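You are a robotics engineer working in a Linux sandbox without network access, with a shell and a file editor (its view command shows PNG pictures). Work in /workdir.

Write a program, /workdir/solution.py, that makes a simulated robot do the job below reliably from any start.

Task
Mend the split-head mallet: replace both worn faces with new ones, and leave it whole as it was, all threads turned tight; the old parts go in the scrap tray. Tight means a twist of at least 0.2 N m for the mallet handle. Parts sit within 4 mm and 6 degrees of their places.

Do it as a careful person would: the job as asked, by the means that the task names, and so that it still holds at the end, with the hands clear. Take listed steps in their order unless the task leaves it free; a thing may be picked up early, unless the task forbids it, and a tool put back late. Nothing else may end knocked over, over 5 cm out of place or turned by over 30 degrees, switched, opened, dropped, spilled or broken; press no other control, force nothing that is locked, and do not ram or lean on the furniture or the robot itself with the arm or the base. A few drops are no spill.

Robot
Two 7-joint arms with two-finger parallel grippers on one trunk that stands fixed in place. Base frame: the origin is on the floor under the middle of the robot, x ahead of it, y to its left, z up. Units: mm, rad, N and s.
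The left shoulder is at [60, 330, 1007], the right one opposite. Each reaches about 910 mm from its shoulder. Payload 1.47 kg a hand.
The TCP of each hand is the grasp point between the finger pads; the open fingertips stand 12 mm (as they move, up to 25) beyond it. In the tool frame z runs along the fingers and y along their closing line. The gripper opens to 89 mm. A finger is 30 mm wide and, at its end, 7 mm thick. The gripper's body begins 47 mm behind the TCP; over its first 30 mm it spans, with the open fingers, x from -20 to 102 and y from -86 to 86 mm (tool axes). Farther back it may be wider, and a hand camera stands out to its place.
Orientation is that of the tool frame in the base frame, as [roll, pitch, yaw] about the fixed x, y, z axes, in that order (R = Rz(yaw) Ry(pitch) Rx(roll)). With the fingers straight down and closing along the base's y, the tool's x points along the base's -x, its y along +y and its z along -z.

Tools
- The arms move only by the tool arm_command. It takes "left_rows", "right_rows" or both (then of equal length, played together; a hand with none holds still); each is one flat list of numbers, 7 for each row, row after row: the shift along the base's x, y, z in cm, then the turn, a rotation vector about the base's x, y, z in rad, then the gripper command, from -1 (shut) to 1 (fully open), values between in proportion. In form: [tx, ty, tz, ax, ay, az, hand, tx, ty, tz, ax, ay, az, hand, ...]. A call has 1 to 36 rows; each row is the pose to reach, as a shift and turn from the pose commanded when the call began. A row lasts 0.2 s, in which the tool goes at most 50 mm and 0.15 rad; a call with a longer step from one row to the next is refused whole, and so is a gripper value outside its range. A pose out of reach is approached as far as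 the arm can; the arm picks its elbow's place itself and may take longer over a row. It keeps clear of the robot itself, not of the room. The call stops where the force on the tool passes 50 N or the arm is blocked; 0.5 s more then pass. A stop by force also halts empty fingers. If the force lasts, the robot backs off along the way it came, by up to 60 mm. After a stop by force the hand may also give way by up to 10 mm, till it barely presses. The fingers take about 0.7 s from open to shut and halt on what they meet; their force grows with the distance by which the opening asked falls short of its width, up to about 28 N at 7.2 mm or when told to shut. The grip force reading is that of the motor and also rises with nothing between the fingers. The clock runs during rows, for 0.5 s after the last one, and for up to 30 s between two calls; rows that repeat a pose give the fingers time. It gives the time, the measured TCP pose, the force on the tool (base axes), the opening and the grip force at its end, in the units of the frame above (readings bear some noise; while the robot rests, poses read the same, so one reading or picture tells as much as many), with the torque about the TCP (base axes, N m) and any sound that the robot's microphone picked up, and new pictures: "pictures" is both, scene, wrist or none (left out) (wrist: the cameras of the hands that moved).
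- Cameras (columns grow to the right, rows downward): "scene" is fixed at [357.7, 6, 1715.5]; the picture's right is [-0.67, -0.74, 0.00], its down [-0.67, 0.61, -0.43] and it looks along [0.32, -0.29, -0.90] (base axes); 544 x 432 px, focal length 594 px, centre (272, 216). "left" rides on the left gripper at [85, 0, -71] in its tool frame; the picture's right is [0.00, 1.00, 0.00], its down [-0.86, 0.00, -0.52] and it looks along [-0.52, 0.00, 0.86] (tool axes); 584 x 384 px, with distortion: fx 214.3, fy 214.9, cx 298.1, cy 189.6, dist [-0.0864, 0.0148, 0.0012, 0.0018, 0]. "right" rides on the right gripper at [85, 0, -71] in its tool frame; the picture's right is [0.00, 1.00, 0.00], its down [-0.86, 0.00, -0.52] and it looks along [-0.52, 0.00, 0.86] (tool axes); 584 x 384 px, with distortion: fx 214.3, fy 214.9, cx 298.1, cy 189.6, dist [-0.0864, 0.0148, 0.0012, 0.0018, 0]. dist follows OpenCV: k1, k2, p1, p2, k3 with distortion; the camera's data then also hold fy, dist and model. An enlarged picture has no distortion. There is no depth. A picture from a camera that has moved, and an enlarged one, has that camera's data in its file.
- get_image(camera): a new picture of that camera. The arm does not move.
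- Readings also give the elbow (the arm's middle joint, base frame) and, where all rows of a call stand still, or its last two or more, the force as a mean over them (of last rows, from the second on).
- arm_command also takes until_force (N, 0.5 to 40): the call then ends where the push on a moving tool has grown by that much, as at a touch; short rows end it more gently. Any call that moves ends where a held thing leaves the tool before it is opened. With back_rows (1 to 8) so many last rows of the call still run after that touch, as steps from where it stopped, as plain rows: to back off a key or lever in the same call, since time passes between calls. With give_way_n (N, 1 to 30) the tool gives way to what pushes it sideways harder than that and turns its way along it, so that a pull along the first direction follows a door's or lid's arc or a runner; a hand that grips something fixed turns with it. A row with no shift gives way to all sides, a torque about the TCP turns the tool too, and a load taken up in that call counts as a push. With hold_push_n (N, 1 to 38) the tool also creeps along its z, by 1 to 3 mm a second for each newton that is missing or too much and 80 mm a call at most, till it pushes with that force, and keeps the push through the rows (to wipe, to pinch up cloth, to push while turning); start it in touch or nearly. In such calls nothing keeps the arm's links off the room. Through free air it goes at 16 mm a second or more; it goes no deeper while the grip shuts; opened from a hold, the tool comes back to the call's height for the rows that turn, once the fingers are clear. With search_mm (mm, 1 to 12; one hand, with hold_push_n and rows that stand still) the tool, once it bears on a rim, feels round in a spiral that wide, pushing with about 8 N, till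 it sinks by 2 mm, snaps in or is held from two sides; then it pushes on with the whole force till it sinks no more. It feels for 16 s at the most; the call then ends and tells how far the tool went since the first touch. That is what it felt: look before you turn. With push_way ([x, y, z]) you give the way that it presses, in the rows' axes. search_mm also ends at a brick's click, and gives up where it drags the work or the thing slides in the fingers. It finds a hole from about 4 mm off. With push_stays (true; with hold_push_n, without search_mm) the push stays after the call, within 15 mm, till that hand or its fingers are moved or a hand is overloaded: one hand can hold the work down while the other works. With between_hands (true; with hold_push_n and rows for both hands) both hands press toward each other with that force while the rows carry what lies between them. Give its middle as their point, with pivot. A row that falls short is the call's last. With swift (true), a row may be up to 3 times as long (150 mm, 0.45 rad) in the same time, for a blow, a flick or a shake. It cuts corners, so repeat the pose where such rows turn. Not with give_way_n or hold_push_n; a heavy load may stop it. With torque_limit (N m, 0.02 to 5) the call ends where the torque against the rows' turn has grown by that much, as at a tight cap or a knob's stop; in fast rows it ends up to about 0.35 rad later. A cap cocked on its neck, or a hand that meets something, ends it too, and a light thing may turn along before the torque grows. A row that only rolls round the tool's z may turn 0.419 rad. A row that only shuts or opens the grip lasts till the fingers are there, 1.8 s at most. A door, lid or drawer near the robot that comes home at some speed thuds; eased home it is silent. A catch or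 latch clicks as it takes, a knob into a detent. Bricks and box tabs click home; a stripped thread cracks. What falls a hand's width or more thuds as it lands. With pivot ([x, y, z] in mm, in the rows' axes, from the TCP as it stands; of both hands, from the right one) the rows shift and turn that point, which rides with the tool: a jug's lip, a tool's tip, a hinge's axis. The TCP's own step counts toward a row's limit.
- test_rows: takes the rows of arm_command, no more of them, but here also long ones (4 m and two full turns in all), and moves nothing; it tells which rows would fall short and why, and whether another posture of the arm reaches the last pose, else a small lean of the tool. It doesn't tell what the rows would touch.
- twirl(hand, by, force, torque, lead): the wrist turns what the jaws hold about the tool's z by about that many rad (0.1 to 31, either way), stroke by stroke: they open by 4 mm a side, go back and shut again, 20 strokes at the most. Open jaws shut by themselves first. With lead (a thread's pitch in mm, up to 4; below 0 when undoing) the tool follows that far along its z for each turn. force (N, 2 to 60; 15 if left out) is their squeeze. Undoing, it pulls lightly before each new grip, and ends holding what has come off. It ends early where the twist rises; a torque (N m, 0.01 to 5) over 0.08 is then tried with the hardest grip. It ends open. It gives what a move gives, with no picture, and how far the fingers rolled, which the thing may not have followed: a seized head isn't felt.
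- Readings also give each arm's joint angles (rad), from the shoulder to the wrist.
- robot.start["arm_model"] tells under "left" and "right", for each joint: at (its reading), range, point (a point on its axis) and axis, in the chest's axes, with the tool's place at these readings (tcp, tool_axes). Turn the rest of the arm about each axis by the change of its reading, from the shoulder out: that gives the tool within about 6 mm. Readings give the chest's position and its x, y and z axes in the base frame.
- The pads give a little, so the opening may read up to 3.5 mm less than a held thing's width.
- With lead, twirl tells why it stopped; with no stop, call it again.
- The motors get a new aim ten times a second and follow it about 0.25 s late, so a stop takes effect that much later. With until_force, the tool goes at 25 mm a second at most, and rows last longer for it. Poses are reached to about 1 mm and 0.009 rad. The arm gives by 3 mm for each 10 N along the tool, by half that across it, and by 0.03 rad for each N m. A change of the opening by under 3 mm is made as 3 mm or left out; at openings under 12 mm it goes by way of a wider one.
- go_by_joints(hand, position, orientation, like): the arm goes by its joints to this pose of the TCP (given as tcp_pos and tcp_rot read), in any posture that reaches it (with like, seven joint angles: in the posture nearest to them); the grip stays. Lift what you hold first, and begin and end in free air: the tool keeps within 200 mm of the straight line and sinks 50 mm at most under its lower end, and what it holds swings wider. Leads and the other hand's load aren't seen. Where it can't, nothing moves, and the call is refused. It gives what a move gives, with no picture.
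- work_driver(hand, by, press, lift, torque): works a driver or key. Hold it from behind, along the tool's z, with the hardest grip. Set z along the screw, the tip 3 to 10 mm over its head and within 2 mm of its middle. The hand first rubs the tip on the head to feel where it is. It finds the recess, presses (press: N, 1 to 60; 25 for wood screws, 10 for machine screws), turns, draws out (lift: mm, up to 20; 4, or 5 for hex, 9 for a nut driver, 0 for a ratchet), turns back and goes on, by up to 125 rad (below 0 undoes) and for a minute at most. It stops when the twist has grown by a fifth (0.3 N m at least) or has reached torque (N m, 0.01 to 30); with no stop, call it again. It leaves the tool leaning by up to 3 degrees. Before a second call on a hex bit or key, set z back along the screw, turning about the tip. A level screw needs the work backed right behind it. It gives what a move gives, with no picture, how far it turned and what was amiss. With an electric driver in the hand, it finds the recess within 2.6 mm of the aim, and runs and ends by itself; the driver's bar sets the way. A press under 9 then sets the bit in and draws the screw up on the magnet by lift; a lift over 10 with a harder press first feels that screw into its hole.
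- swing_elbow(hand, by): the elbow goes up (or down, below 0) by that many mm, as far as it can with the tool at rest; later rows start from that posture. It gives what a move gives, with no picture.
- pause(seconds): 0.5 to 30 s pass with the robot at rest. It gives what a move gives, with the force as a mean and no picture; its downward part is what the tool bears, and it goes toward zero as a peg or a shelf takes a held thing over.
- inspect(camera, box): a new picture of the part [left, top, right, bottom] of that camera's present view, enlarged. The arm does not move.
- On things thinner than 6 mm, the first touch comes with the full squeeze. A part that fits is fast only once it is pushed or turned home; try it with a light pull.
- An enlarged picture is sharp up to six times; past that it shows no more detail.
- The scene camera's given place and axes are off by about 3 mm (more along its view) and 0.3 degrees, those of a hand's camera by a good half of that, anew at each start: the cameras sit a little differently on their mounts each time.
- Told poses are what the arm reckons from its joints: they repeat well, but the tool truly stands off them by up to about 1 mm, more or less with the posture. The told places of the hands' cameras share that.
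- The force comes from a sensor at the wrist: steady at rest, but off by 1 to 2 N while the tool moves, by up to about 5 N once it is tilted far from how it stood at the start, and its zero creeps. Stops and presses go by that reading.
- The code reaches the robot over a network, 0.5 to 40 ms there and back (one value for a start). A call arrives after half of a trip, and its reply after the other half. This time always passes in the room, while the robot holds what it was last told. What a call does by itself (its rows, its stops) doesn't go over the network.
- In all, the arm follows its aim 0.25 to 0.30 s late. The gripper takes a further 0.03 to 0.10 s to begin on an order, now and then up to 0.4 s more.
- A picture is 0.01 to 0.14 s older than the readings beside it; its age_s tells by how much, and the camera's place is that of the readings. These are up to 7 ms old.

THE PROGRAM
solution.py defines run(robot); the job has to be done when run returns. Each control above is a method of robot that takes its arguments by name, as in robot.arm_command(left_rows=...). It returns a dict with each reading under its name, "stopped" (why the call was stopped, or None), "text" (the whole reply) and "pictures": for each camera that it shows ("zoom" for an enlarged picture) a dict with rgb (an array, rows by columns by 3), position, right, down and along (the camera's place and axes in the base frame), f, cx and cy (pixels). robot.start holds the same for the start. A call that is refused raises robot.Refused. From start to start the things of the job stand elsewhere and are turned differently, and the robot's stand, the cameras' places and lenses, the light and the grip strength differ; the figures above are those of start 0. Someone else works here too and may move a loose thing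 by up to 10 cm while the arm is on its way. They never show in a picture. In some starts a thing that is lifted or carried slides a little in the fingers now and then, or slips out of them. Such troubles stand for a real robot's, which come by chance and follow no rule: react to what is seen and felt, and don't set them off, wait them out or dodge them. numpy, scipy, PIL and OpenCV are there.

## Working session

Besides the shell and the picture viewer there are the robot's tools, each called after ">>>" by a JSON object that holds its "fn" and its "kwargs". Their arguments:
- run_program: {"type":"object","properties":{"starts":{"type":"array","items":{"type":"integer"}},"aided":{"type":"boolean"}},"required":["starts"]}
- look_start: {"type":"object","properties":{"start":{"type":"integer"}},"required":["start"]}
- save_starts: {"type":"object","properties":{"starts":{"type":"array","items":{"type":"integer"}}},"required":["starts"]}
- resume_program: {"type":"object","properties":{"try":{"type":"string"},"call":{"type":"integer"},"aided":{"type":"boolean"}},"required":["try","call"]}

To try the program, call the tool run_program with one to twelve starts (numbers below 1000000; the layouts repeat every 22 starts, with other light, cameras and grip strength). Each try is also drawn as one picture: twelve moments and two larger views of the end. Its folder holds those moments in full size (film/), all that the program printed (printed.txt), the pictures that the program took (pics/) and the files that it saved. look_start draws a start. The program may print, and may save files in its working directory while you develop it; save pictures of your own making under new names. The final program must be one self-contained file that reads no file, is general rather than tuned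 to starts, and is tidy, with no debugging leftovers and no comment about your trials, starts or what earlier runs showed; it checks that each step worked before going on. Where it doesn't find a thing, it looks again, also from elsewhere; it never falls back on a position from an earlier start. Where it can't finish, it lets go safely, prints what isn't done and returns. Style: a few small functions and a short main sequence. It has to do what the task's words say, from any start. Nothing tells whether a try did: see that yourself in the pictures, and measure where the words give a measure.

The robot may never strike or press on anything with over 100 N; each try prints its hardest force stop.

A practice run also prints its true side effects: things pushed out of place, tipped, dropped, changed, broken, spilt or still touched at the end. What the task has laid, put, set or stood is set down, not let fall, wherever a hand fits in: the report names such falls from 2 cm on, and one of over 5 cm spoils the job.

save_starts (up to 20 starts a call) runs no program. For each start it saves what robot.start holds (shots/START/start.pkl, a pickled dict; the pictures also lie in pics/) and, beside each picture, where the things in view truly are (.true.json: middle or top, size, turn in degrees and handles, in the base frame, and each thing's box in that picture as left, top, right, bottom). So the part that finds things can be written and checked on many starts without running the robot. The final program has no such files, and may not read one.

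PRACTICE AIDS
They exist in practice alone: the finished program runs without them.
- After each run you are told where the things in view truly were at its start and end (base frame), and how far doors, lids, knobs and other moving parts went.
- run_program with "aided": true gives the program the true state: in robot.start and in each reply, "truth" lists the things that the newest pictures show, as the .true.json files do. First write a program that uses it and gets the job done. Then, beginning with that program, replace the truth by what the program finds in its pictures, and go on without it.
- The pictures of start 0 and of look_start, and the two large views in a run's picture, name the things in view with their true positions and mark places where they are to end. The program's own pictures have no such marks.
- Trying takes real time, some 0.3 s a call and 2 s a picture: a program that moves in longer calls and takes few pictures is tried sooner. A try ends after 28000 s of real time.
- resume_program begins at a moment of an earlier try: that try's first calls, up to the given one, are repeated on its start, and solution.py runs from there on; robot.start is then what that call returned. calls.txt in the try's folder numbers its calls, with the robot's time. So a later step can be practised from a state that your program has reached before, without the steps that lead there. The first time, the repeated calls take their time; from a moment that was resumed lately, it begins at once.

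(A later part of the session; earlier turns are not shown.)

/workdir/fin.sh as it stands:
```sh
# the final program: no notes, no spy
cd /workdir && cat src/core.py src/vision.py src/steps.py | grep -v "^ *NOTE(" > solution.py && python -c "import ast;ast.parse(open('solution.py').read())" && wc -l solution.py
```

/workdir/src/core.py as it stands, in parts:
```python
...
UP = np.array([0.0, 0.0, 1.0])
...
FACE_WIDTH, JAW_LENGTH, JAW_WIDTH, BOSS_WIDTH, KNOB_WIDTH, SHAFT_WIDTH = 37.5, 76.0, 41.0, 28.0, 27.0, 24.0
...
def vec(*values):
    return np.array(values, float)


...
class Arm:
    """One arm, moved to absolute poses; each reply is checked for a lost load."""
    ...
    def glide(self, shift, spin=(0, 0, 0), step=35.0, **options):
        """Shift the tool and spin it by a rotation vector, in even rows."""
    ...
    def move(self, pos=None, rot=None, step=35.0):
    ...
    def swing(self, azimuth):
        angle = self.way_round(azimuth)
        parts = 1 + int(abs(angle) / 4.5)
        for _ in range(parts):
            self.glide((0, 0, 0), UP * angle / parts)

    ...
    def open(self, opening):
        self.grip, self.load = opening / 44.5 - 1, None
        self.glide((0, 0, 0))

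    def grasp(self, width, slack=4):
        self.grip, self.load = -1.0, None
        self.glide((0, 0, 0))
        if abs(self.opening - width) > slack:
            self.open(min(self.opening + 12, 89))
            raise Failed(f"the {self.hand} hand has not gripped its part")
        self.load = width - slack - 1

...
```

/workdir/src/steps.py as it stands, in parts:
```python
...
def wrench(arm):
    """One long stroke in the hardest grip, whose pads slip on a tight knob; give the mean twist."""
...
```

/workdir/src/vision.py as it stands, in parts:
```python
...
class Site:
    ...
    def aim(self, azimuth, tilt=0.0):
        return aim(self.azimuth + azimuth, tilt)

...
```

```bash
cd /workdir && sh fin.sh && cp solution.py final_c.py && grep -c NOTE solution.py; awk 'length>120' solution.py | wc -l; diff final_b.py solution.py
```

```text
1017 solution.py
0
0
112c112,113
<     return np.eye(3), turn((0, 1, 0), -20), turn((1, 0, 0), -22), turn((-0.7, -0.7, 0), 30), turn((1, 0, 0), -36)
---
>     ways = (0, 0), (-90, 20), (180, 22), (-135, 30), (180, 36), (-90, 35), (-135, 42), (-45, 35)
>     return [turn(heading(axis), angle) for axis, angle in ways]
323c324,325
<         self.arm, self.wood, self.wall, self.tray, self.parked = arm, np.zeros(3), -np.inf, None, False
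---
>         self.arm, self.wood, self.wall = arm, np.zeros(3), -np.inf
>         self.tray, self.parked, self.tried = None, False, []
419,421c421,427
<         """The first of these grips (pos, rot, opening, ...) with room enough, or else the one with most."""
<         grip = max(grips, key=lambda grip: min(self.grip_room(*grip[:3], others), 4))
<         if self.grip_room(*grip[:3], others) < -10:
---
>         """The first untried one of these grips (pos, rot, opening, ...) with room enough, or else the roomiest."""
>         def room(grip):
>             again = any(np.abs(hull(*grip[:3]) - tried).max() < 12 for tried in self.tried)
>             return -np.inf if again else min(self.grip_room(*grip[:3], others), 4)
> 
>         grip = max(grips, key=room)
>         if room(grip) < -10:
422a429
>         self.tried.append(hull(*grip[:3]))
```

>>> {"fn": "run_program", "kwargs": {"starts": [207,208,209,210,211,212,213,214,215,216,217,218], "aided": false}}

```text
start 207: the program ran to its end; ended at 705 s after 300 calls; force stops 0; side effects: none; picture: runs/045_start207/film.png
truly, at the start (base frame, mm): new face middle [725.0, -551.0, 757.0], turned -36.0 degrees; new face middle [675.0, -412.0, 757.0], turned -24.0 degrees; mallet jaw middle [705.0, -230.0, 793.0], turned -90.0 degrees; mallet handle middle [705.0, -230.0, 917.0], turned -90.0 degrees; worn face middle [705.0, -195.0, 776.0], turned -177.0 degrees; worn face middle [705.0, -265.0, 776.0], turned -165.0 degrees; scrap top [628.0, -18.0, 744.0], turned -116.0 degrees
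truly, at the end (base frame, mm): new face middle [704.0, -266.0, 775.0], turned -2.0 degrees; new face middle [706.0, -195.0, 775.0], turned -2.0 degrees; mallet jaw middle [705.0, -230.0, 792.0], turned -92.0 degrees; mallet handle middle [705.0, -230.0, 916.0], turned 44.0 degrees; worn face middle [613.0, -47.0, 763.0], turned -25.0 degrees; worn face middle [635.0, -1.0, 763.0], turned -25.0 degrees; scrap top [628.0, -18.0, 744.0], turned -116.0 degrees; mallet crown middle [705.0, -230.0, 787.0], turned -92.0 degrees; mallet leaflet middle [846.0, -230.0, 890.0], turned -90.0 degrees; hammer peg middle [622.0, 461.0, 782.0], turned -90.0 degrees; nail set middle [684.0, 116.0, 756.0], turned -90.0 degrees; hammer peg middle [664.0, 461.0, 782.0], turned -90.0 degrees; green curved claw hammer middle [690.0, 214.0, 751.0], turned -90.0 degrees; yellow tack hammer middle [678.0, 348.0, 748.0], turned -90.0 degrees; scrap tray middle [628.0, -18.0, 753.0], turned -116.0 degrees; hammer peg middle [622.0, 509.0, 782.0], turned -90.0 degrees

start 208: the program ran to its end; ended at 706 s after 301 calls; force stops 0; side effects: none; picture: runs/045_start208/film.png
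truly, at the start (base frame, mm): new face middle [714.0, -282.0, 757.0], turned 149.0 degrees; new face middle [831.0, -386.0, 757.0], turned -103.0 degrees; mallet jaw middle [705.0, -130.0, 793.0], turned -90.0 degrees; mallet handle middle [705.0, -130.0, 917.0], turned -90.0 degrees; worn face middle [705.0, -95.0, 776.0], turned -177.0 degrees; worn face middle [705.0, -165.0, 776.0], turned -165.0 degrees; scrap top [670.0, 94.0, 744.0], turned -92.0 degrees
truly, at the end (base frame, mm): new face middle [706.0, -95.0, 775.0], turned 178.0 degrees; new face middle [704.0, -166.0, 775.0], turned 178.0 degrees; mallet jaw middle [705.0, -131.0, 792.0], turned -92.0 degrees; mallet handle middle [705.0, -130.0, 916.0], turned -65.0 degrees; worn face middle [669.0, 62.0, 763.0], turned -1.0 degrees; worn face middle [671.0, 111.0, 763.0], turned 0.0 degrees; scrap top [670.0, 94.0, 744.0], turned -92.0 degrees; mallet crown middle [705.0, -130.0, 787.0], turned -91.0 degrees; mallet leaflet middle [840.0, -120.0, 890.0], turned -88.0 degrees; nail set middle [684.0, 216.0, 756.0], turned -90.0 degrees; scrap tray middle [670.0, 94.0, 753.0], turned -92.0 degrees; green curved claw hammer middle [690.0, 314.0, 751.0], turned -90.0 degrees; yellow tack hammer middle [678.0, 448.0, 748.0], turned -90.0 degrees; hammer peg middle [622.0, 561.0, 782.0], turned -90.0 degrees; hammer peg middle [664.0, 561.0, 782.0], turned -90.0 degrees; hammer peg middle [706.0, 561.0, 782.0], turned -90.0 degrees

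start 209: the program ran to its end; ended at 694 s after 299 calls; force stops 0; side effects: none; picture: runs/045_start209/film.png
truly, at the start (base frame, mm): new face middle [622.0, -314.0, 757.0], turned -37.0 degrees; new face middle [705.0, -342.0, 757.0], turned 0.0 degrees; mallet jaw middle [705.0, -180.0, 793.0], turned -90.0 degrees; mallet handle middle [705.0, -180.0, 917.0], turned -90.0 degrees; worn face middle [705.0, -145.0, 776.0], turned -177.0 degrees; worn face middle [705.0, -215.0, 776.0], turned -165.0 degrees; scrap top [697.0, -6.0, 744.0], turned -109.0 degrees
truly, at the end (base frame, mm): new face middle [706.0, -144.0, 775.0], turned -1.0 degrees; new face middle [705.0, -217.0, 775.0], turned -1.0 degrees; mallet jaw middle [705.0, -180.0, 792.0], turned -91.0 degrees; mallet handle middle [705.0, -180.0, 916.0], turned -71.0 degrees; worn face middle [690.0, -37.0, 763.0], turned -17.0 degrees; worn face middle [703.0, 7.0, 763.0], turned -17.0 degrees; scrap top [697.0, -7.0, 744.0], turned -109.0 degrees; mallet crown middle [705.0, -180.0, 787.0], turned -91.0 degrees; mallet leaflet middle [833.0, -186.0, 890.0], turned -90.0 degrees; nail set middle [684.0, 166.0, 756.0], turned -90.0 degrees; scrap tray middle [697.0, -7.0, 753.0], turned -109.0 degrees; green curved claw hammer middle [690.0, 264.0, 751.0], turned -90.0 degrees; hammer peg middle [622.0, 511.0, 782.0], turned -90.0 degrees; yellow tack hammer middle [678.0, 398.0, 748.0], turned -90.0 degrees; hammer peg middle [664.0, 511.0, 782.0], turned -90.0 degrees; hammer peg middle [706.0, 511.0, 782.0], turned -90.0 degrees

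start 210: the program ran to its end; ended at 732 s after 324 calls; force stops 0; side effects: none; picture: runs/045_start210/film.png
truly, at the start (base frame, mm): new face middle [646.0, -293.0, 757.0], turned -85.0 degrees; new face middle [588.0, -392.0, 757.0], turned -125.0 degrees; mallet jaw middle [705.0, -130.0, 793.0], turned -90.0 degrees; mallet handle middle [705.0, -130.0, 917.0], turned -90.0 degrees; worn face middle [705.0, -95.0, 776.0], turned -177.0 degrees; worn face middle [705.0, -165.0, 776.0], turned -165.0 degrees; scrap top [696.0, 58.0, 744.0], turned -125.0 degrees
truly, at the end (base frame, mm): new face middle [704.0, -165.0, 775.0], turned 178.0 degrees; new face middle [706.0, -94.0, 775.0], turned -2.0 degrees; mallet jaw middle [705.0, -129.0, 792.0], turned -92.0 degrees; mallet handle middle [705.0, -130.0, 916.0], turned -125.0 degrees; worn face middle [678.0, 34.0, 763.0], turned -34.0 degrees; worn face middle [719.0, 65.0, 763.0], turned 146.0 degrees; scrap top [696.0, 58.0, 744.0], turned -125.0 degrees; mallet crown middle [705.0, -130.0, 787.0], turned -92.0 degrees; mallet leaflet middle [837.0, -173.0, 890.0], turned -90.0 degrees; nail set middle [684.0, 216.0, 756.0], turned -90.0 degrees; scrap tray middle [696.0, 58.0, 753.0], turned -125.0 degrees; green curved claw hammer middle [690.0, 314.0, 751.0], turned -90.0 degrees; yellow tack hammer middle [678.0, 448.0, 748.0], turned -90.0 degrees; hammer peg middle [622.0, 561.0, 782.0], turned -90.0 degrees; hammer peg middle [664.0, 561.0, 782.0], turned -90.0 degrees; hammer peg middle [706.0, 561.0, 782.0], turned -90.0 degrees
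Mishap: the right hand has lost its part.

start 211: the program ran to its end; ended at 692 s after 303 calls; force stops 0; side effects: none; picture: runs/045_start211/film.png
truly, at the start (base frame, mm): new face middle [623.0, -238.0, 757.0], turned 17.0 degrees; new face middle [671.0, -319.0, 757.0], turned 19.0 degrees; mallet jaw middle [705.0, -130.0, 793.0], turned -90.0 degrees; mallet handle middle [705.0, -130.0, 917.0], turned -90.0 degrees; worn face middle [705.0, -95.0, 776.0], turned -177.0 degrees; worn face middle [705.0, -165.0, 776.0], turned -165.0 degrees; scrap top [665.0, 19.0, 744.0], turned -75.0 degrees
truly, at the end (base frame, mm): new face middle [706.0, -95.0, 775.0], turned -2.0 degrees; new face middle [704.0, -166.0, 775.0], turned -2.0 degrees; mallet jaw middle [705.0, -130.0, 792.0], turned -92.0 degrees; mallet handle middle [705.0, -130.0, 916.0], turned -70.0 degrees; worn face middle [676.0, -13.0, 763.0], turned 15.0 degrees; worn face middle [664.0, 34.0, 763.0], turned 15.0 degrees; scrap top [665.0, 19.0, 744.0], turned -75.0 degrees; mallet crown middle [705.0, -130.0, 787.0], turned -92.0 degrees; nail set middle [684.0, 216.0, 756.0], turned -90.0 degrees; mallet leaflet middle [844.0, -91.0, 890.0], turned -90.0 degrees; scrap tray middle [665.0, 19.0, 753.0], turned -75.0 degrees; green curved claw hammer middle [690.0, 314.0, 751.0], turned -90.0 degrees; yellow tack hammer middle [678.0, 448.0, 748.0], turned -90.0 degrees; hammer peg middle [622.0, 561.0, 782.0], turned -90.0 degrees; hammer peg middle [664.0, 561.0, 782.0], turned -90.0 degrees; hammer peg middle [706.0, 561.0, 782.0], turned -90.0 degrees

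start 212: the program ran to its end; ended at 738 s after 342 calls; force stops 0; side effects: none; picture: runs/045_start212/film.png
truly, at the start (base frame, mm): new face middle [723.0, -236.0, 757.0], turned 57.0 degrees; new face middle [735.0, -407.0, 757.0], turned 164.0 degrees; mallet jaw middle [705.0, -130.0, 793.0], turned -90.0 degrees; mallet handle middle [705.0, -130.0, 917.0], turned -90.0 degrees; worn face middle [705.0, -95.0, 776.0], turned -177.0 degrees; worn face middle [705.0, -165.0, 776.0], turned -165.0 degrees; scrap top [626.0, 18.0, 744.0], turned -97.0 degrees; scrap tray middle [626.0, 18.0, 753.0], turned -97.0 degrees
truly, at the end (base frame, mm): new face middle [706.0, -95.0, 775.0], turned 178.0 degrees; new face middle [704.0, -165.0, 775.0], turned -2.0 degrees; mallet jaw middle [705.0, -130.0, 792.0], turned -92.0 degrees; mallet handle middle [705.0, -130.0, 916.0], turned -61.0 degrees; worn face middle [620.0, -14.0, 763.0], turned -6.0 degrees; worn face middle [629.0, 33.0, 763.0], turned -6.0 degrees; scrap top [626.0, 18.0, 744.0], turned -97.0 degrees; mallet crown middle [705.0, -130.0, 787.0], turned -92.0 degrees; nail set middle [684.0, 216.0, 756.0], turned -90.0 degrees; mallet leaflet middle [847.0, -131.0, 890.0], turned -90.0 degrees; scrap tray middle [626.0, 18.0, 753.0], turned -97.0 degrees; green curved claw hammer middle [690.0, 314.0, 751.0], turned -90.0 degrees; yellow tack hammer middle [678.0, 448.0, 748.0], turned -90.0 degrees; hammer peg middle [622.0, 561.0, 782.0], turned -90.0 degrees; hammer peg middle [664.0, 561.0, 782.0], turned -90.0 degrees; hammer peg middle [706.0, 561.0, 782.0], turned -90.0 degrees
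Mishap: the right hand has lost its part.

start 213: the program ran to its end; ended at 700 s after 301 calls; force stops 0; side effects: none; picture: runs/045_start213/film.png
truly, at the start (base frame, mm): new face middle [803.0, -429.0, 757.0], turned 45.0 degrees; new face middle [663.0, -405.0, 757.0], turned -19.0 degrees; mallet jaw middle [705.0, -130.0, 793.0], turned -90.0 degrees; mallet handle middle [705.0, -130.0, 917.0], turned -90.0 degrees; worn face middle [705.0, -95.0, 776.0], turned -177.0 degrees; worn face middle [705.0, -165.0, 776.0], turned -165.0 degrees; scrap top [608.0, 60.0, 744.0], turned -90.0 degrees; scrap tray middle [608.0, 60.0, 753.0], turned -90.0 degrees
truly, at the end (base frame, mm): new face middle [704.0, -165.0, 775.0], turned -2.0 degrees; new face middle [706.0, -95.0, 775.0], turned -2.0 degrees; mallet jaw middle [705.0, -130.0, 792.0], turned -92.0 degrees; mallet handle middle [705.0, -130.0, 916.0], turned -126.0 degrees; worn face middle [610.0, 28.0, 763.0], turned 1.0 degrees; worn face middle [609.0, 78.0, 763.0], turned 1.0 degrees; scrap top [608.0, 60.0, 744.0], turned -90.0 degrees; mallet crown middle [705.0, -130.0, 787.0], turned -92.0 degrees; nail set middle [684.0, 216.0, 756.0], turned -90.0 degrees; mallet leaflet middle [843.0, -173.0, 890.0], turned -90.0 degrees; scrap tray middle [608.0, 60.0, 753.0], turned -90.0 degrees; green curved claw hammer middle [690.0, 314.0, 751.0], turned -90.0 degrees; yellow tack hammer middle [678.0, 448.0, 748.0], turned -90.0 degrees; hammer peg middle [622.0, 561.0, 782.0], turned -90.0 degrees; hammer peg middle [664.0, 561.0, 782.0], turned -90.0 degrees; hammer peg middle [706.0, 561.0, 782.0], turned -90.0 degrees

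start 214: the program ran to its end; ended at 725 s after 321 calls; force stops 0; side effects: none; picture: runs/045_start214/film.png
truly, at the start (base frame, mm): new face middle [835.0, -383.0, 757.0], turned 126.0 degrees; new face middle [759.0, -368.0, 757.0], turned -4.0 degrees; mallet jaw middle [705.0, -130.0, 793.0], turned -90.0 degrees; mallet handle middle [705.0, -130.0, 917.0], turned -90.0 degrees; worn face middle [705.0, -95.0, 776.0], turned -177.0 degrees; worn face middle [705.0, -165.0, 776.0], turned -165.0 degrees; scrap top [660.0, 47.0, 744.0], turned -11.0 degrees; scrap tray middle [660.0, 47.0, 753.0], turned -11.0 degrees
truly, at the end (base frame, mm): new face middle [704.0, -166.0, 775.0], turned -2.0 degrees; new face middle [706.0, -94.0, 775.0], turned -2.0 degrees; mallet jaw middle [705.0, -130.0, 792.0], turned -92.0 degrees; mallet handle middle [704.0, -130.0, 916.0], turned -67.0 degrees; worn face middle [629.0, 55.0, 763.0], turned 78.0 degrees; worn face middle [678.0, 44.0, 763.0], turned 78.0 degrees; scrap top [660.0, 47.0, 744.0], turned -11.0 degrees; mallet crown middle [705.0, -130.0, 787.0], turned -92.0 degrees; nail set middle [684.0, 216.0, 756.0], turned -90.0 degrees; mallet leaflet middle [848.0, -122.0, 890.0], turned -90.0 degrees; scrap tray middle [660.0, 47.0, 753.0], turned -11.0 degrees; green curved claw hammer middle [690.0, 314.0, 751.0], turned -90.0 degrees; yellow tack hammer middle [678.0, 448.0, 748.0], turned -90.0 degrees; hammer peg middle [622.0, 561.0, 782.0], turned -90.0 degrees; hammer peg middle [664.0, 561.0, 782.0], turned -90.0 degrees; hammer peg middle [706.0, 561.0, 782.0], turned -90.0 degrees
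Mishap: the right hand has lost its part.

start 215: the program ran to its end; ended at 693 s after 300 calls; force stops 0; side effects: none; picture: runs/045_start215/film.png
truly, at the start (base frame, mm): new face middle [614.0, -359.0, 757.0], turned -70.0 degrees; new face middle [740.0, -408.0, 757.0], turned -11.0 degrees; mallet jaw middle [705.0, -130.0, 793.0], turned -90.0 degrees; mallet handle middle [705.0, -130.0, 917.0], turned -90.0 degrees; worn face middle [705.0, -95.0, 776.0], turned -177.0 degrees; worn face middle [705.0, -165.0, 776.0], turned -165.0 degrees; scrap top [679.0, 42.0, 744.0], turned -66.0 degrees; scrap tray middle [679.0, 42.0, 753.0], turned -66.0 degrees
truly, at the end (base frame, mm): new face middle [706.0, -94.0, 775.0], turned -2.0 degrees; new face middle [704.0, -166.0, 775.0], turned -2.0 degrees; mallet jaw middle [705.0, -131.0, 792.0], turned -92.0 degrees; mallet handle middle [705.0, -130.0, 916.0], turned -70.0 degrees; worn face middle [692.0, 10.0, 763.0], turned 25.0 degrees; worn face middle [677.0, 56.0, 763.0], turned 24.0 degrees; scrap top [679.0, 42.0, 744.0], turned -66.0 degrees; mallet crown middle [705.0, -130.0, 787.0], turned -92.0 degrees; mallet leaflet middle [836.0, -154.0, 890.0], turned -90.0 degrees; nail set middle [684.0, 216.0, 756.0], turned -90.0 degrees; scrap tray middle [679.0, 42.0, 753.0], turned -66.0 degrees; green curved claw hammer middle [690.0, 314.0, 751.0], turned -90.0 degrees; yellow tack hammer middle [678.0, 448.0, 748.0], turned -90.0 degrees; hammer peg middle [622.0, 561.0, 782.0], turned -90.0 degrees; hammer peg middle [664.0, 561.0, 782.0], turned -90.0 degrees; hammer peg middle [706.0, 561.0, 782.0], turned -90.0 degrees

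start 216: the program ran to its end; ended at 717 s after 301 calls; force stops 0; side effects: none; picture: runs/045_start216/film.png
truly, at the start (base frame, mm): new face middle [601.0, -361.0, 757.0], turned -149.0 degrees; new face middle [657.0, -227.0, 757.0], turned 148.0 degrees; mallet jaw middle [705.0, -130.0, 793.0], turned -90.0 degrees; mallet handle middle [705.0, -130.0, 917.0], turned -90.0 degrees; worn face middle [705.0, -95.0, 776.0], turned -177.0 degrees; worn face middle [705.0, -165.0, 776.0], turned -165.0 degrees; scrap top [632.0, 62.0, 744.0], turned -106.0 degrees; scrap tray middle [632.0, 62.0, 753.0], turned -106.0 degrees
truly, at the end (base frame, mm): new face middle [706.0, -95.0, 775.0], turned -2.0 degrees; new face middle [704.0, -166.0, 775.0], turned -2.0 degrees; mallet jaw middle [705.0, -131.0, 792.0], turned -92.0 degrees; mallet handle middle [705.0, -130.0, 916.0], turned -63.0 degrees; worn face middle [623.0, 32.0, 763.0], turned -14.0 degrees; worn face middle [632.0, 84.0, 763.0], turned -14.0 degrees; scrap top [632.0, 62.0, 744.0], turned -106.0 degrees; mallet crown middle [705.0, -130.0, 787.0], turned -92.0 degrees; mallet leaflet middle [822.0, -100.0, 890.0], turned -90.0 degrees; nail set middle [684.0, 216.0, 756.0], turned -90.0 degrees; scrap tray middle [632.0, 62.0, 753.0], turned -106.0 degrees; green curved claw hammer middle [690.0, 314.0, 751.0], turned -90.0 degrees; yellow tack hammer middle [678.0, 448.0, 748.0], turned -90.0 degrees; hammer peg middle [622.0, 561.0, 782.0], turned -90.0 degrees; hammer peg middle [664.0, 561.0, 782.0], turned -90.0 degrees; hammer peg middle [706.0, 561.0, 782.0], turned -90.0 degrees

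start 217: the program ran to its end; ended at 682 s after 299 calls; force stops 0; side effects: none; picture: runs/045_start217/film.png
truly, at the start (base frame, mm): new face middle [717.0, -343.0, 757.0], turned -141.0 degrees; new face middle [622.0, -268.0, 757.0], turned 177.0 degrees; mallet jaw middle [705.0, -180.0, 793.0], turned -90.0 degrees; mallet handle middle [705.0, -180.0, 917.0], turned -90.0 degrees; worn face middle [705.0, -145.0, 776.0], turned -177.0 degrees; worn face middle [705.0, -215.0, 776.0], turned -165.0 degrees; scrap top [648.0, -8.0, 744.0], turned -125.0 degrees; scrap tray middle [648.0, -8.0, 753.0], turned -125.0 degrees
truly, at the end (base frame, mm): new face middle [704.0, -216.0, 775.0], turned 178.0 degrees; new face middle [706.0, -145.0, 775.0], turned 178.0 degrees; mallet jaw middle [705.0, -180.0, 792.0], turned -92.0 degrees; mallet handle middle [705.0, -180.0, 916.0], turned -73.0 degrees; worn face middle [634.0, -36.0, 763.0], turned 146.0 degrees; worn face middle [657.0, 8.0, 763.0], turned -33.0 degrees; scrap top [648.0, -8.0, 744.0], turned -125.0 degrees; mallet crown middle [705.0, -180.0, 787.0], turned -92.0 degrees; mallet leaflet middle [825.0, -140.0, 890.0], turned -91.0 degrees; nail set middle [684.0, 166.0, 756.0], turned -90.0 degrees; scrap tray middle [648.0, -8.0, 753.0], turned -125.0 degrees; green curved claw hammer middle [690.0, 264.0, 751.0], turned -90.0 degrees; hammer peg middle [622.0, 511.0, 782.0], turned -90.0 degrees; yellow tack hammer middle [678.0, 398.0, 748.0], turned -90.0 degrees; hammer peg middle [664.0, 511.0, 782.0], turned -90.0 degrees; hammer peg middle [706.0, 511.0, 782.0], turned -90.0 degrees

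start 218: the program ran to its end; ended at 703 s after 299 calls; force stops 0; side effects: none; picture: runs/045_start218/film.png
truly, at the start (base frame, mm): new face middle [642.0, -210.0, 757.0], turned 51.0 degrees; new face middle [732.0, -286.0, 757.0], turned 45.0 degrees; mallet jaw middle [705.0, -130.0, 793.0], turned -90.0 degrees; mallet handle middle [705.0, -130.0, 917.0], turned -90.0 degrees; worn face middle [705.0, -95.0, 776.0], turned -177.0 degrees; worn face middle [705.0, -165.0, 776.0], turned -165.0 degrees; scrap top [700.0, 57.0, 744.0], turned -88.0 degrees
truly, at the end (base frame, mm): new face middle [706.0, -95.0, 775.0], turned -2.0 degrees; new face middle [704.0, -166.0, 775.0], turned -2.0 degrees; mallet jaw middle [705.0, -130.0, 792.0], turned -92.0 degrees; mallet handle middle [705.0, -130.0, 916.0], turned -62.0 degrees; worn face middle [701.0, 23.0, 763.0], turned 4.0 degrees; worn face middle [700.0, 75.0, 763.0], turned 2.0 degrees; scrap top [700.0, 57.0, 744.0], turned -88.0 degrees; mallet crown middle [705.0, -130.0, 787.0], turned -92.0 degrees; nail set middle [684.0, 216.0, 756.0], turned -90.0 degrees; mallet leaflet middle [838.0, -45.0, 890.0], turned -92.0 degrees; green curved claw hammer middle [690.0, 314.0, 751.0], turned -90.0 degrees; scrap tray middle [700.0, 57.0, 753.0], turned -88.0 degrees; yellow tack hammer middle [678.0, 448.0, 748.0], turned -90.0 degrees; hammer peg middle [622.0, 561.0, 782.0], turned -90.0 degrees; hammer peg middle [664.0, 561.0, 782.0], turned -90.0 degrees; hammer peg middle [706.0, 561.0, 782.0], turned -90.0 degrees
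```

```bash
cd /workdir && tail -100 runs/045_start207/calls.txt | grep -n "twirl"; tail -100 runs/045_start208/calls.txt | grep -n "twirl"; tail -3 runs/045_start207/calls.txt; for f in x5 x6 x7 x9; do echo "== $f"; cut -c1-220 src/$f.py | head -24; done
```

```text
27:227 570.8 s twirl
28:228 607.2 s twirl
27:228 572.2 s twirl
28:229 609.6 s twirl
298 699.8 s arm_command
299 703.0 s arm_command
300 705.1 s arm_command
== x5

DROP.update(take_from_crown=0.5, take_standing=0.6, most=3)
_rh = renew_head
def renew_head(site):
    _rh(site); raise Failed('all done')
== x6

scrap_faces = renew_faces = lambda site: None
def park_jaw(site):
    arm = site.arm
    stud, view = find_stud(site)
    if shows_metal(site, view, 1) and shows_metal(site, view, -1):
        pluck(site, stud, *boss_grip(stud + BOSS_TOP * UP, site.azimuth + 90), BOSS_WIDTH)
        d = _rnd.uniform(8, 60); _state['n'] += 1
        g = (arm.opening + 14) / 44.5 - 1; k = int(d / 15) + 1
        rows = [v for i in range(1, k + 3) for v in (0, -d * i / k / 10, 0, 0, 0, 0, -1 if i < k else g)]
        NOTE('DROP', d); arm.robot.arm_command(right_rows=rows); arm.robot.pause(seconds=1)
        arm.read(arm.robot.arm_command(right_rows=[0, 0, 3, 0, 0, 0, -1]))
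    else:
        take_loose_jaw(site)
    set_down(site, site.at(PARK, 0, 47), site.aim(-90), 15)
    site.parked = True
def renew_head(site):
    bad = 0
    while _state['n'] < 5 or bad:
        try:
            if bad: recover(site); site.look_down(site.at(0, -40, 30), 110)
            if not site.parked: park_jaw(site)
            fit_jaw(site)
        except Failed as e:
== x7

def run(robot):
    arm = Arm(robot, "right"); arm.grip = arm.opening / 44.5 - 1
    arm.swing(azimuth_of(arm.pos - SHOULDER) + 110)
    arm.grasp(KNOB_WIDTH); a0 = azimuth_of(arm.rot[:, 0]); out = []
    for k in range(12):
        r = robot.arm_command(right_rows=[0, 0, 0, 0, 0, -0.07, -1, 0, 0, 0, 0, 0, -0.14, -1]); arm.read(r)
        out.append(f"{a0 - azimuth_of(arm.rot[:, 0]):.0f}:{r['right_moment'][2]:.2f}")
        if abs(r['right_moment'][2]) > 0.6: break
    print(*out)
    arm.open(60)
== x9

class Ear:
    def __init__(s, r): s.r, s.start, s.Refused = r, r.start, r.Refused
    def __getattr__(s, n):
        def call(**k):
            r = getattr(s.r, n)(**k)
            for line in r['text'].splitlines():
                if any(w in line.lower() for w in ('sound', 'crack', 'heard', 'click', 'thud')): print('EAR', line[:100])
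            return r
        return call
def NOTE(*a): pass
def run(robot):
    arm = Arm(Ear(robot), "right"); arm.grip = arm.opening / 44.5 - 1
    def tr():
        T = robot.get_image(camera='scene')['truth'] + robot.get_image(camera='right')['truth']
        return round(next(t for t in T if 'handle' in t['name'])['yaw'])
    print(tr(), *[f"{wrench(arm):.2f}>{tr()}" for _ in range(5)])
    robot.pause(seconds=30); robot.pause(seconds=30)
    for rep in range(2):
        arm.swing(-40); idle = arm.twist; arm.grasp(KNOB_WIDTH); out = []
        for k in range(16):
            arm.glide((0, 0, 0), 0.1 * UP); t = arm.twist - idle; out.append(f"{tr()}:{-t * 100:.0f}")
        arm.open(40); print(*out)
```

View /workdir/runs/045_start207/film.png

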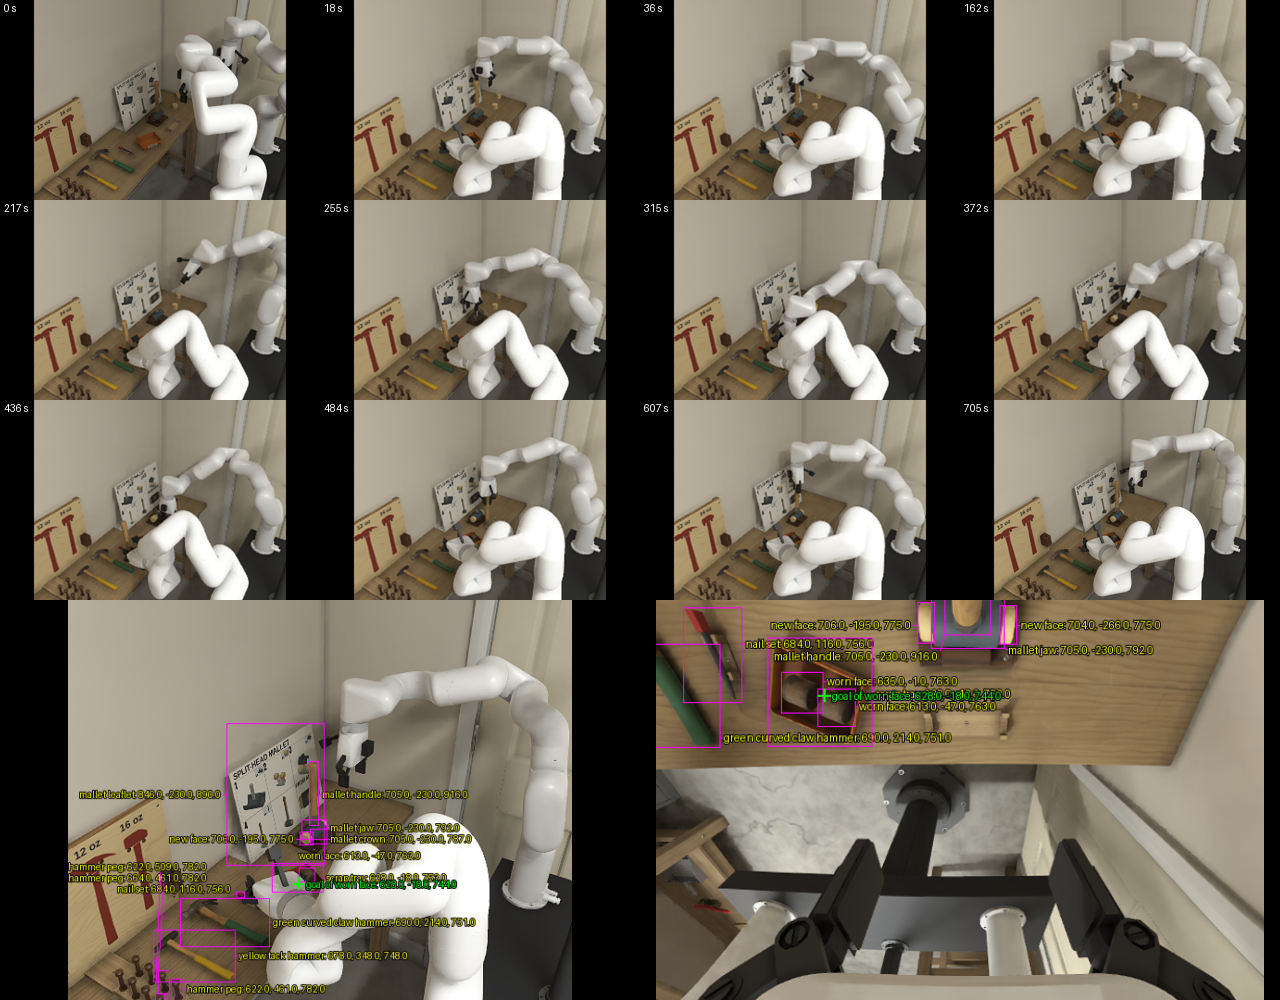

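```bash
cd /workdir && cat > src/x11.py <<'EOF'

def NOTE(*a): pass
def run(robot):
    arm = Arm(robot, "right"); arm.grip = 1.0
    def tr(full=False):
        T = robot.get_image(camera='scene')['truth'] + robot.get_image(camera='right')['truth']
        t = next(t for t in T if 'handle' in t['name'])
        return t if full else round(t['yaw'])
    c = tr(True)['centre']; print(c, tr())
    top = vec(c[0], c[1], 740 + 260); arm.move(top, aim(0)); arm.swing(-40); arm.move(vec(c[0], c[1], 740 + 243), step=10); arm.open(40)
    arm.move(vec(c[0], c[1], 740 + 243), step=10)
    idle = arm.twist; arm.grasp(KNOB_WIDTH); out = []
    for k in range(22):
        arm.glide((0, 0, 0), 0.1 * UP); t = arm.twist - idle; out.append(f"{tr()}:{-t * 100:.0f}")
    arm.open(40); print('undo', *out)
    print('again', tr(), *[f"{wrench(arm):.2f}>{tr()}" for _ in range(6)])
EOF
cat src/core.py src/vision.py src/steps.py src/x11.py > solution.py
```

```text
(no output)
```

>>> {"fn": "resume_program", "kwargs": {"try": "045_start207", "call": 300, "aided": true}}

```text
start 207: the program ran to its end; ended at 835 s after 169 calls; force stops 0; side effects: none; picture: runs/046_start207/film.png
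truly, at the start (base frame, mm): new face middle [725.0, -551.0, 757.0], turned -36.0 degrees; new face middle [675.0, -412.0, 757.0], turned -24.0 degrees; mallet jaw middle [705.0, -230.0, 793.0], turned -90.0 degrees; mallet handle middle [705.0, -230.0, 917.0], turned -90.0 degrees; worn face middle [705.0, -195.0, 776.0], turned -177.0 degrees; worn face middle [705.0, -265.0, 776.0], turned -165.0 degrees; scrap top [628.0, -18.0, 744.0], turned -116.0 degrees
truly, at the end (base frame, mm): new face middle [704.0, -266.0, 775.0], turned -2.0 degrees; new face middle [706.0, -195.0, 775.0], turned -2.0 degrees; mallet jaw middle [705.0, -230.0, 792.0], turned -92.0 degrees; mallet handle middle [705.0, -230.0, 916.0], turned 42.0 degrees; worn face middle [613.0, -47.0, 763.0], turned -25.0 degrees; worn face middle [635.0, -1.0, 763.0], turned -25.0 degrees; scrap top [628.0, -18.0, 744.0], turned -116.0 degrees; mallet leaflet middle [846.0, -230.0, 890.0], turned -90.0 degrees; mallet crown middle [705.0, -230.0, 787.0], turned -92.0 degrees; hammer peg middle [622.0, 461.0, 782.0], turned -90.0 degrees; scrap tray middle [628.0, -18.0, 753.0], turned -116.0 degrees; nail set middle [684.0, 116.0, 756.0], turned -90.0 degrees; hammer peg middle [664.0, 461.0, 782.0], turned -90.0 degrees; green curved claw hammer middle [690.0, 214.0, 751.0], turned -90.0 degrees; yellow tack hammer middle [678.0, 348.0, 748.0], turned -90.0 degrees; hammer peg middle [622.0, 509.0, 782.0], turned -90.0 degrees
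[705.0, -230.0, 916.0] 44
undo 48:26 48:32 49:40 49:33 49:24 49:40 53:39 59:29 65:25 70:19 76:17 82:13 88:11 94:10 99:9 105:8 111:5 116:6 122:4 128:3 134:1 140:2
again 139 0.17>47 0.33>46 0.34>45 0.31>44 0.30>43 0.30>42
```

```bash
cd /workdir && sh fin.sh && cmp solution.py final_c.py && echo same
```

```text
1017 solution.py
same
```

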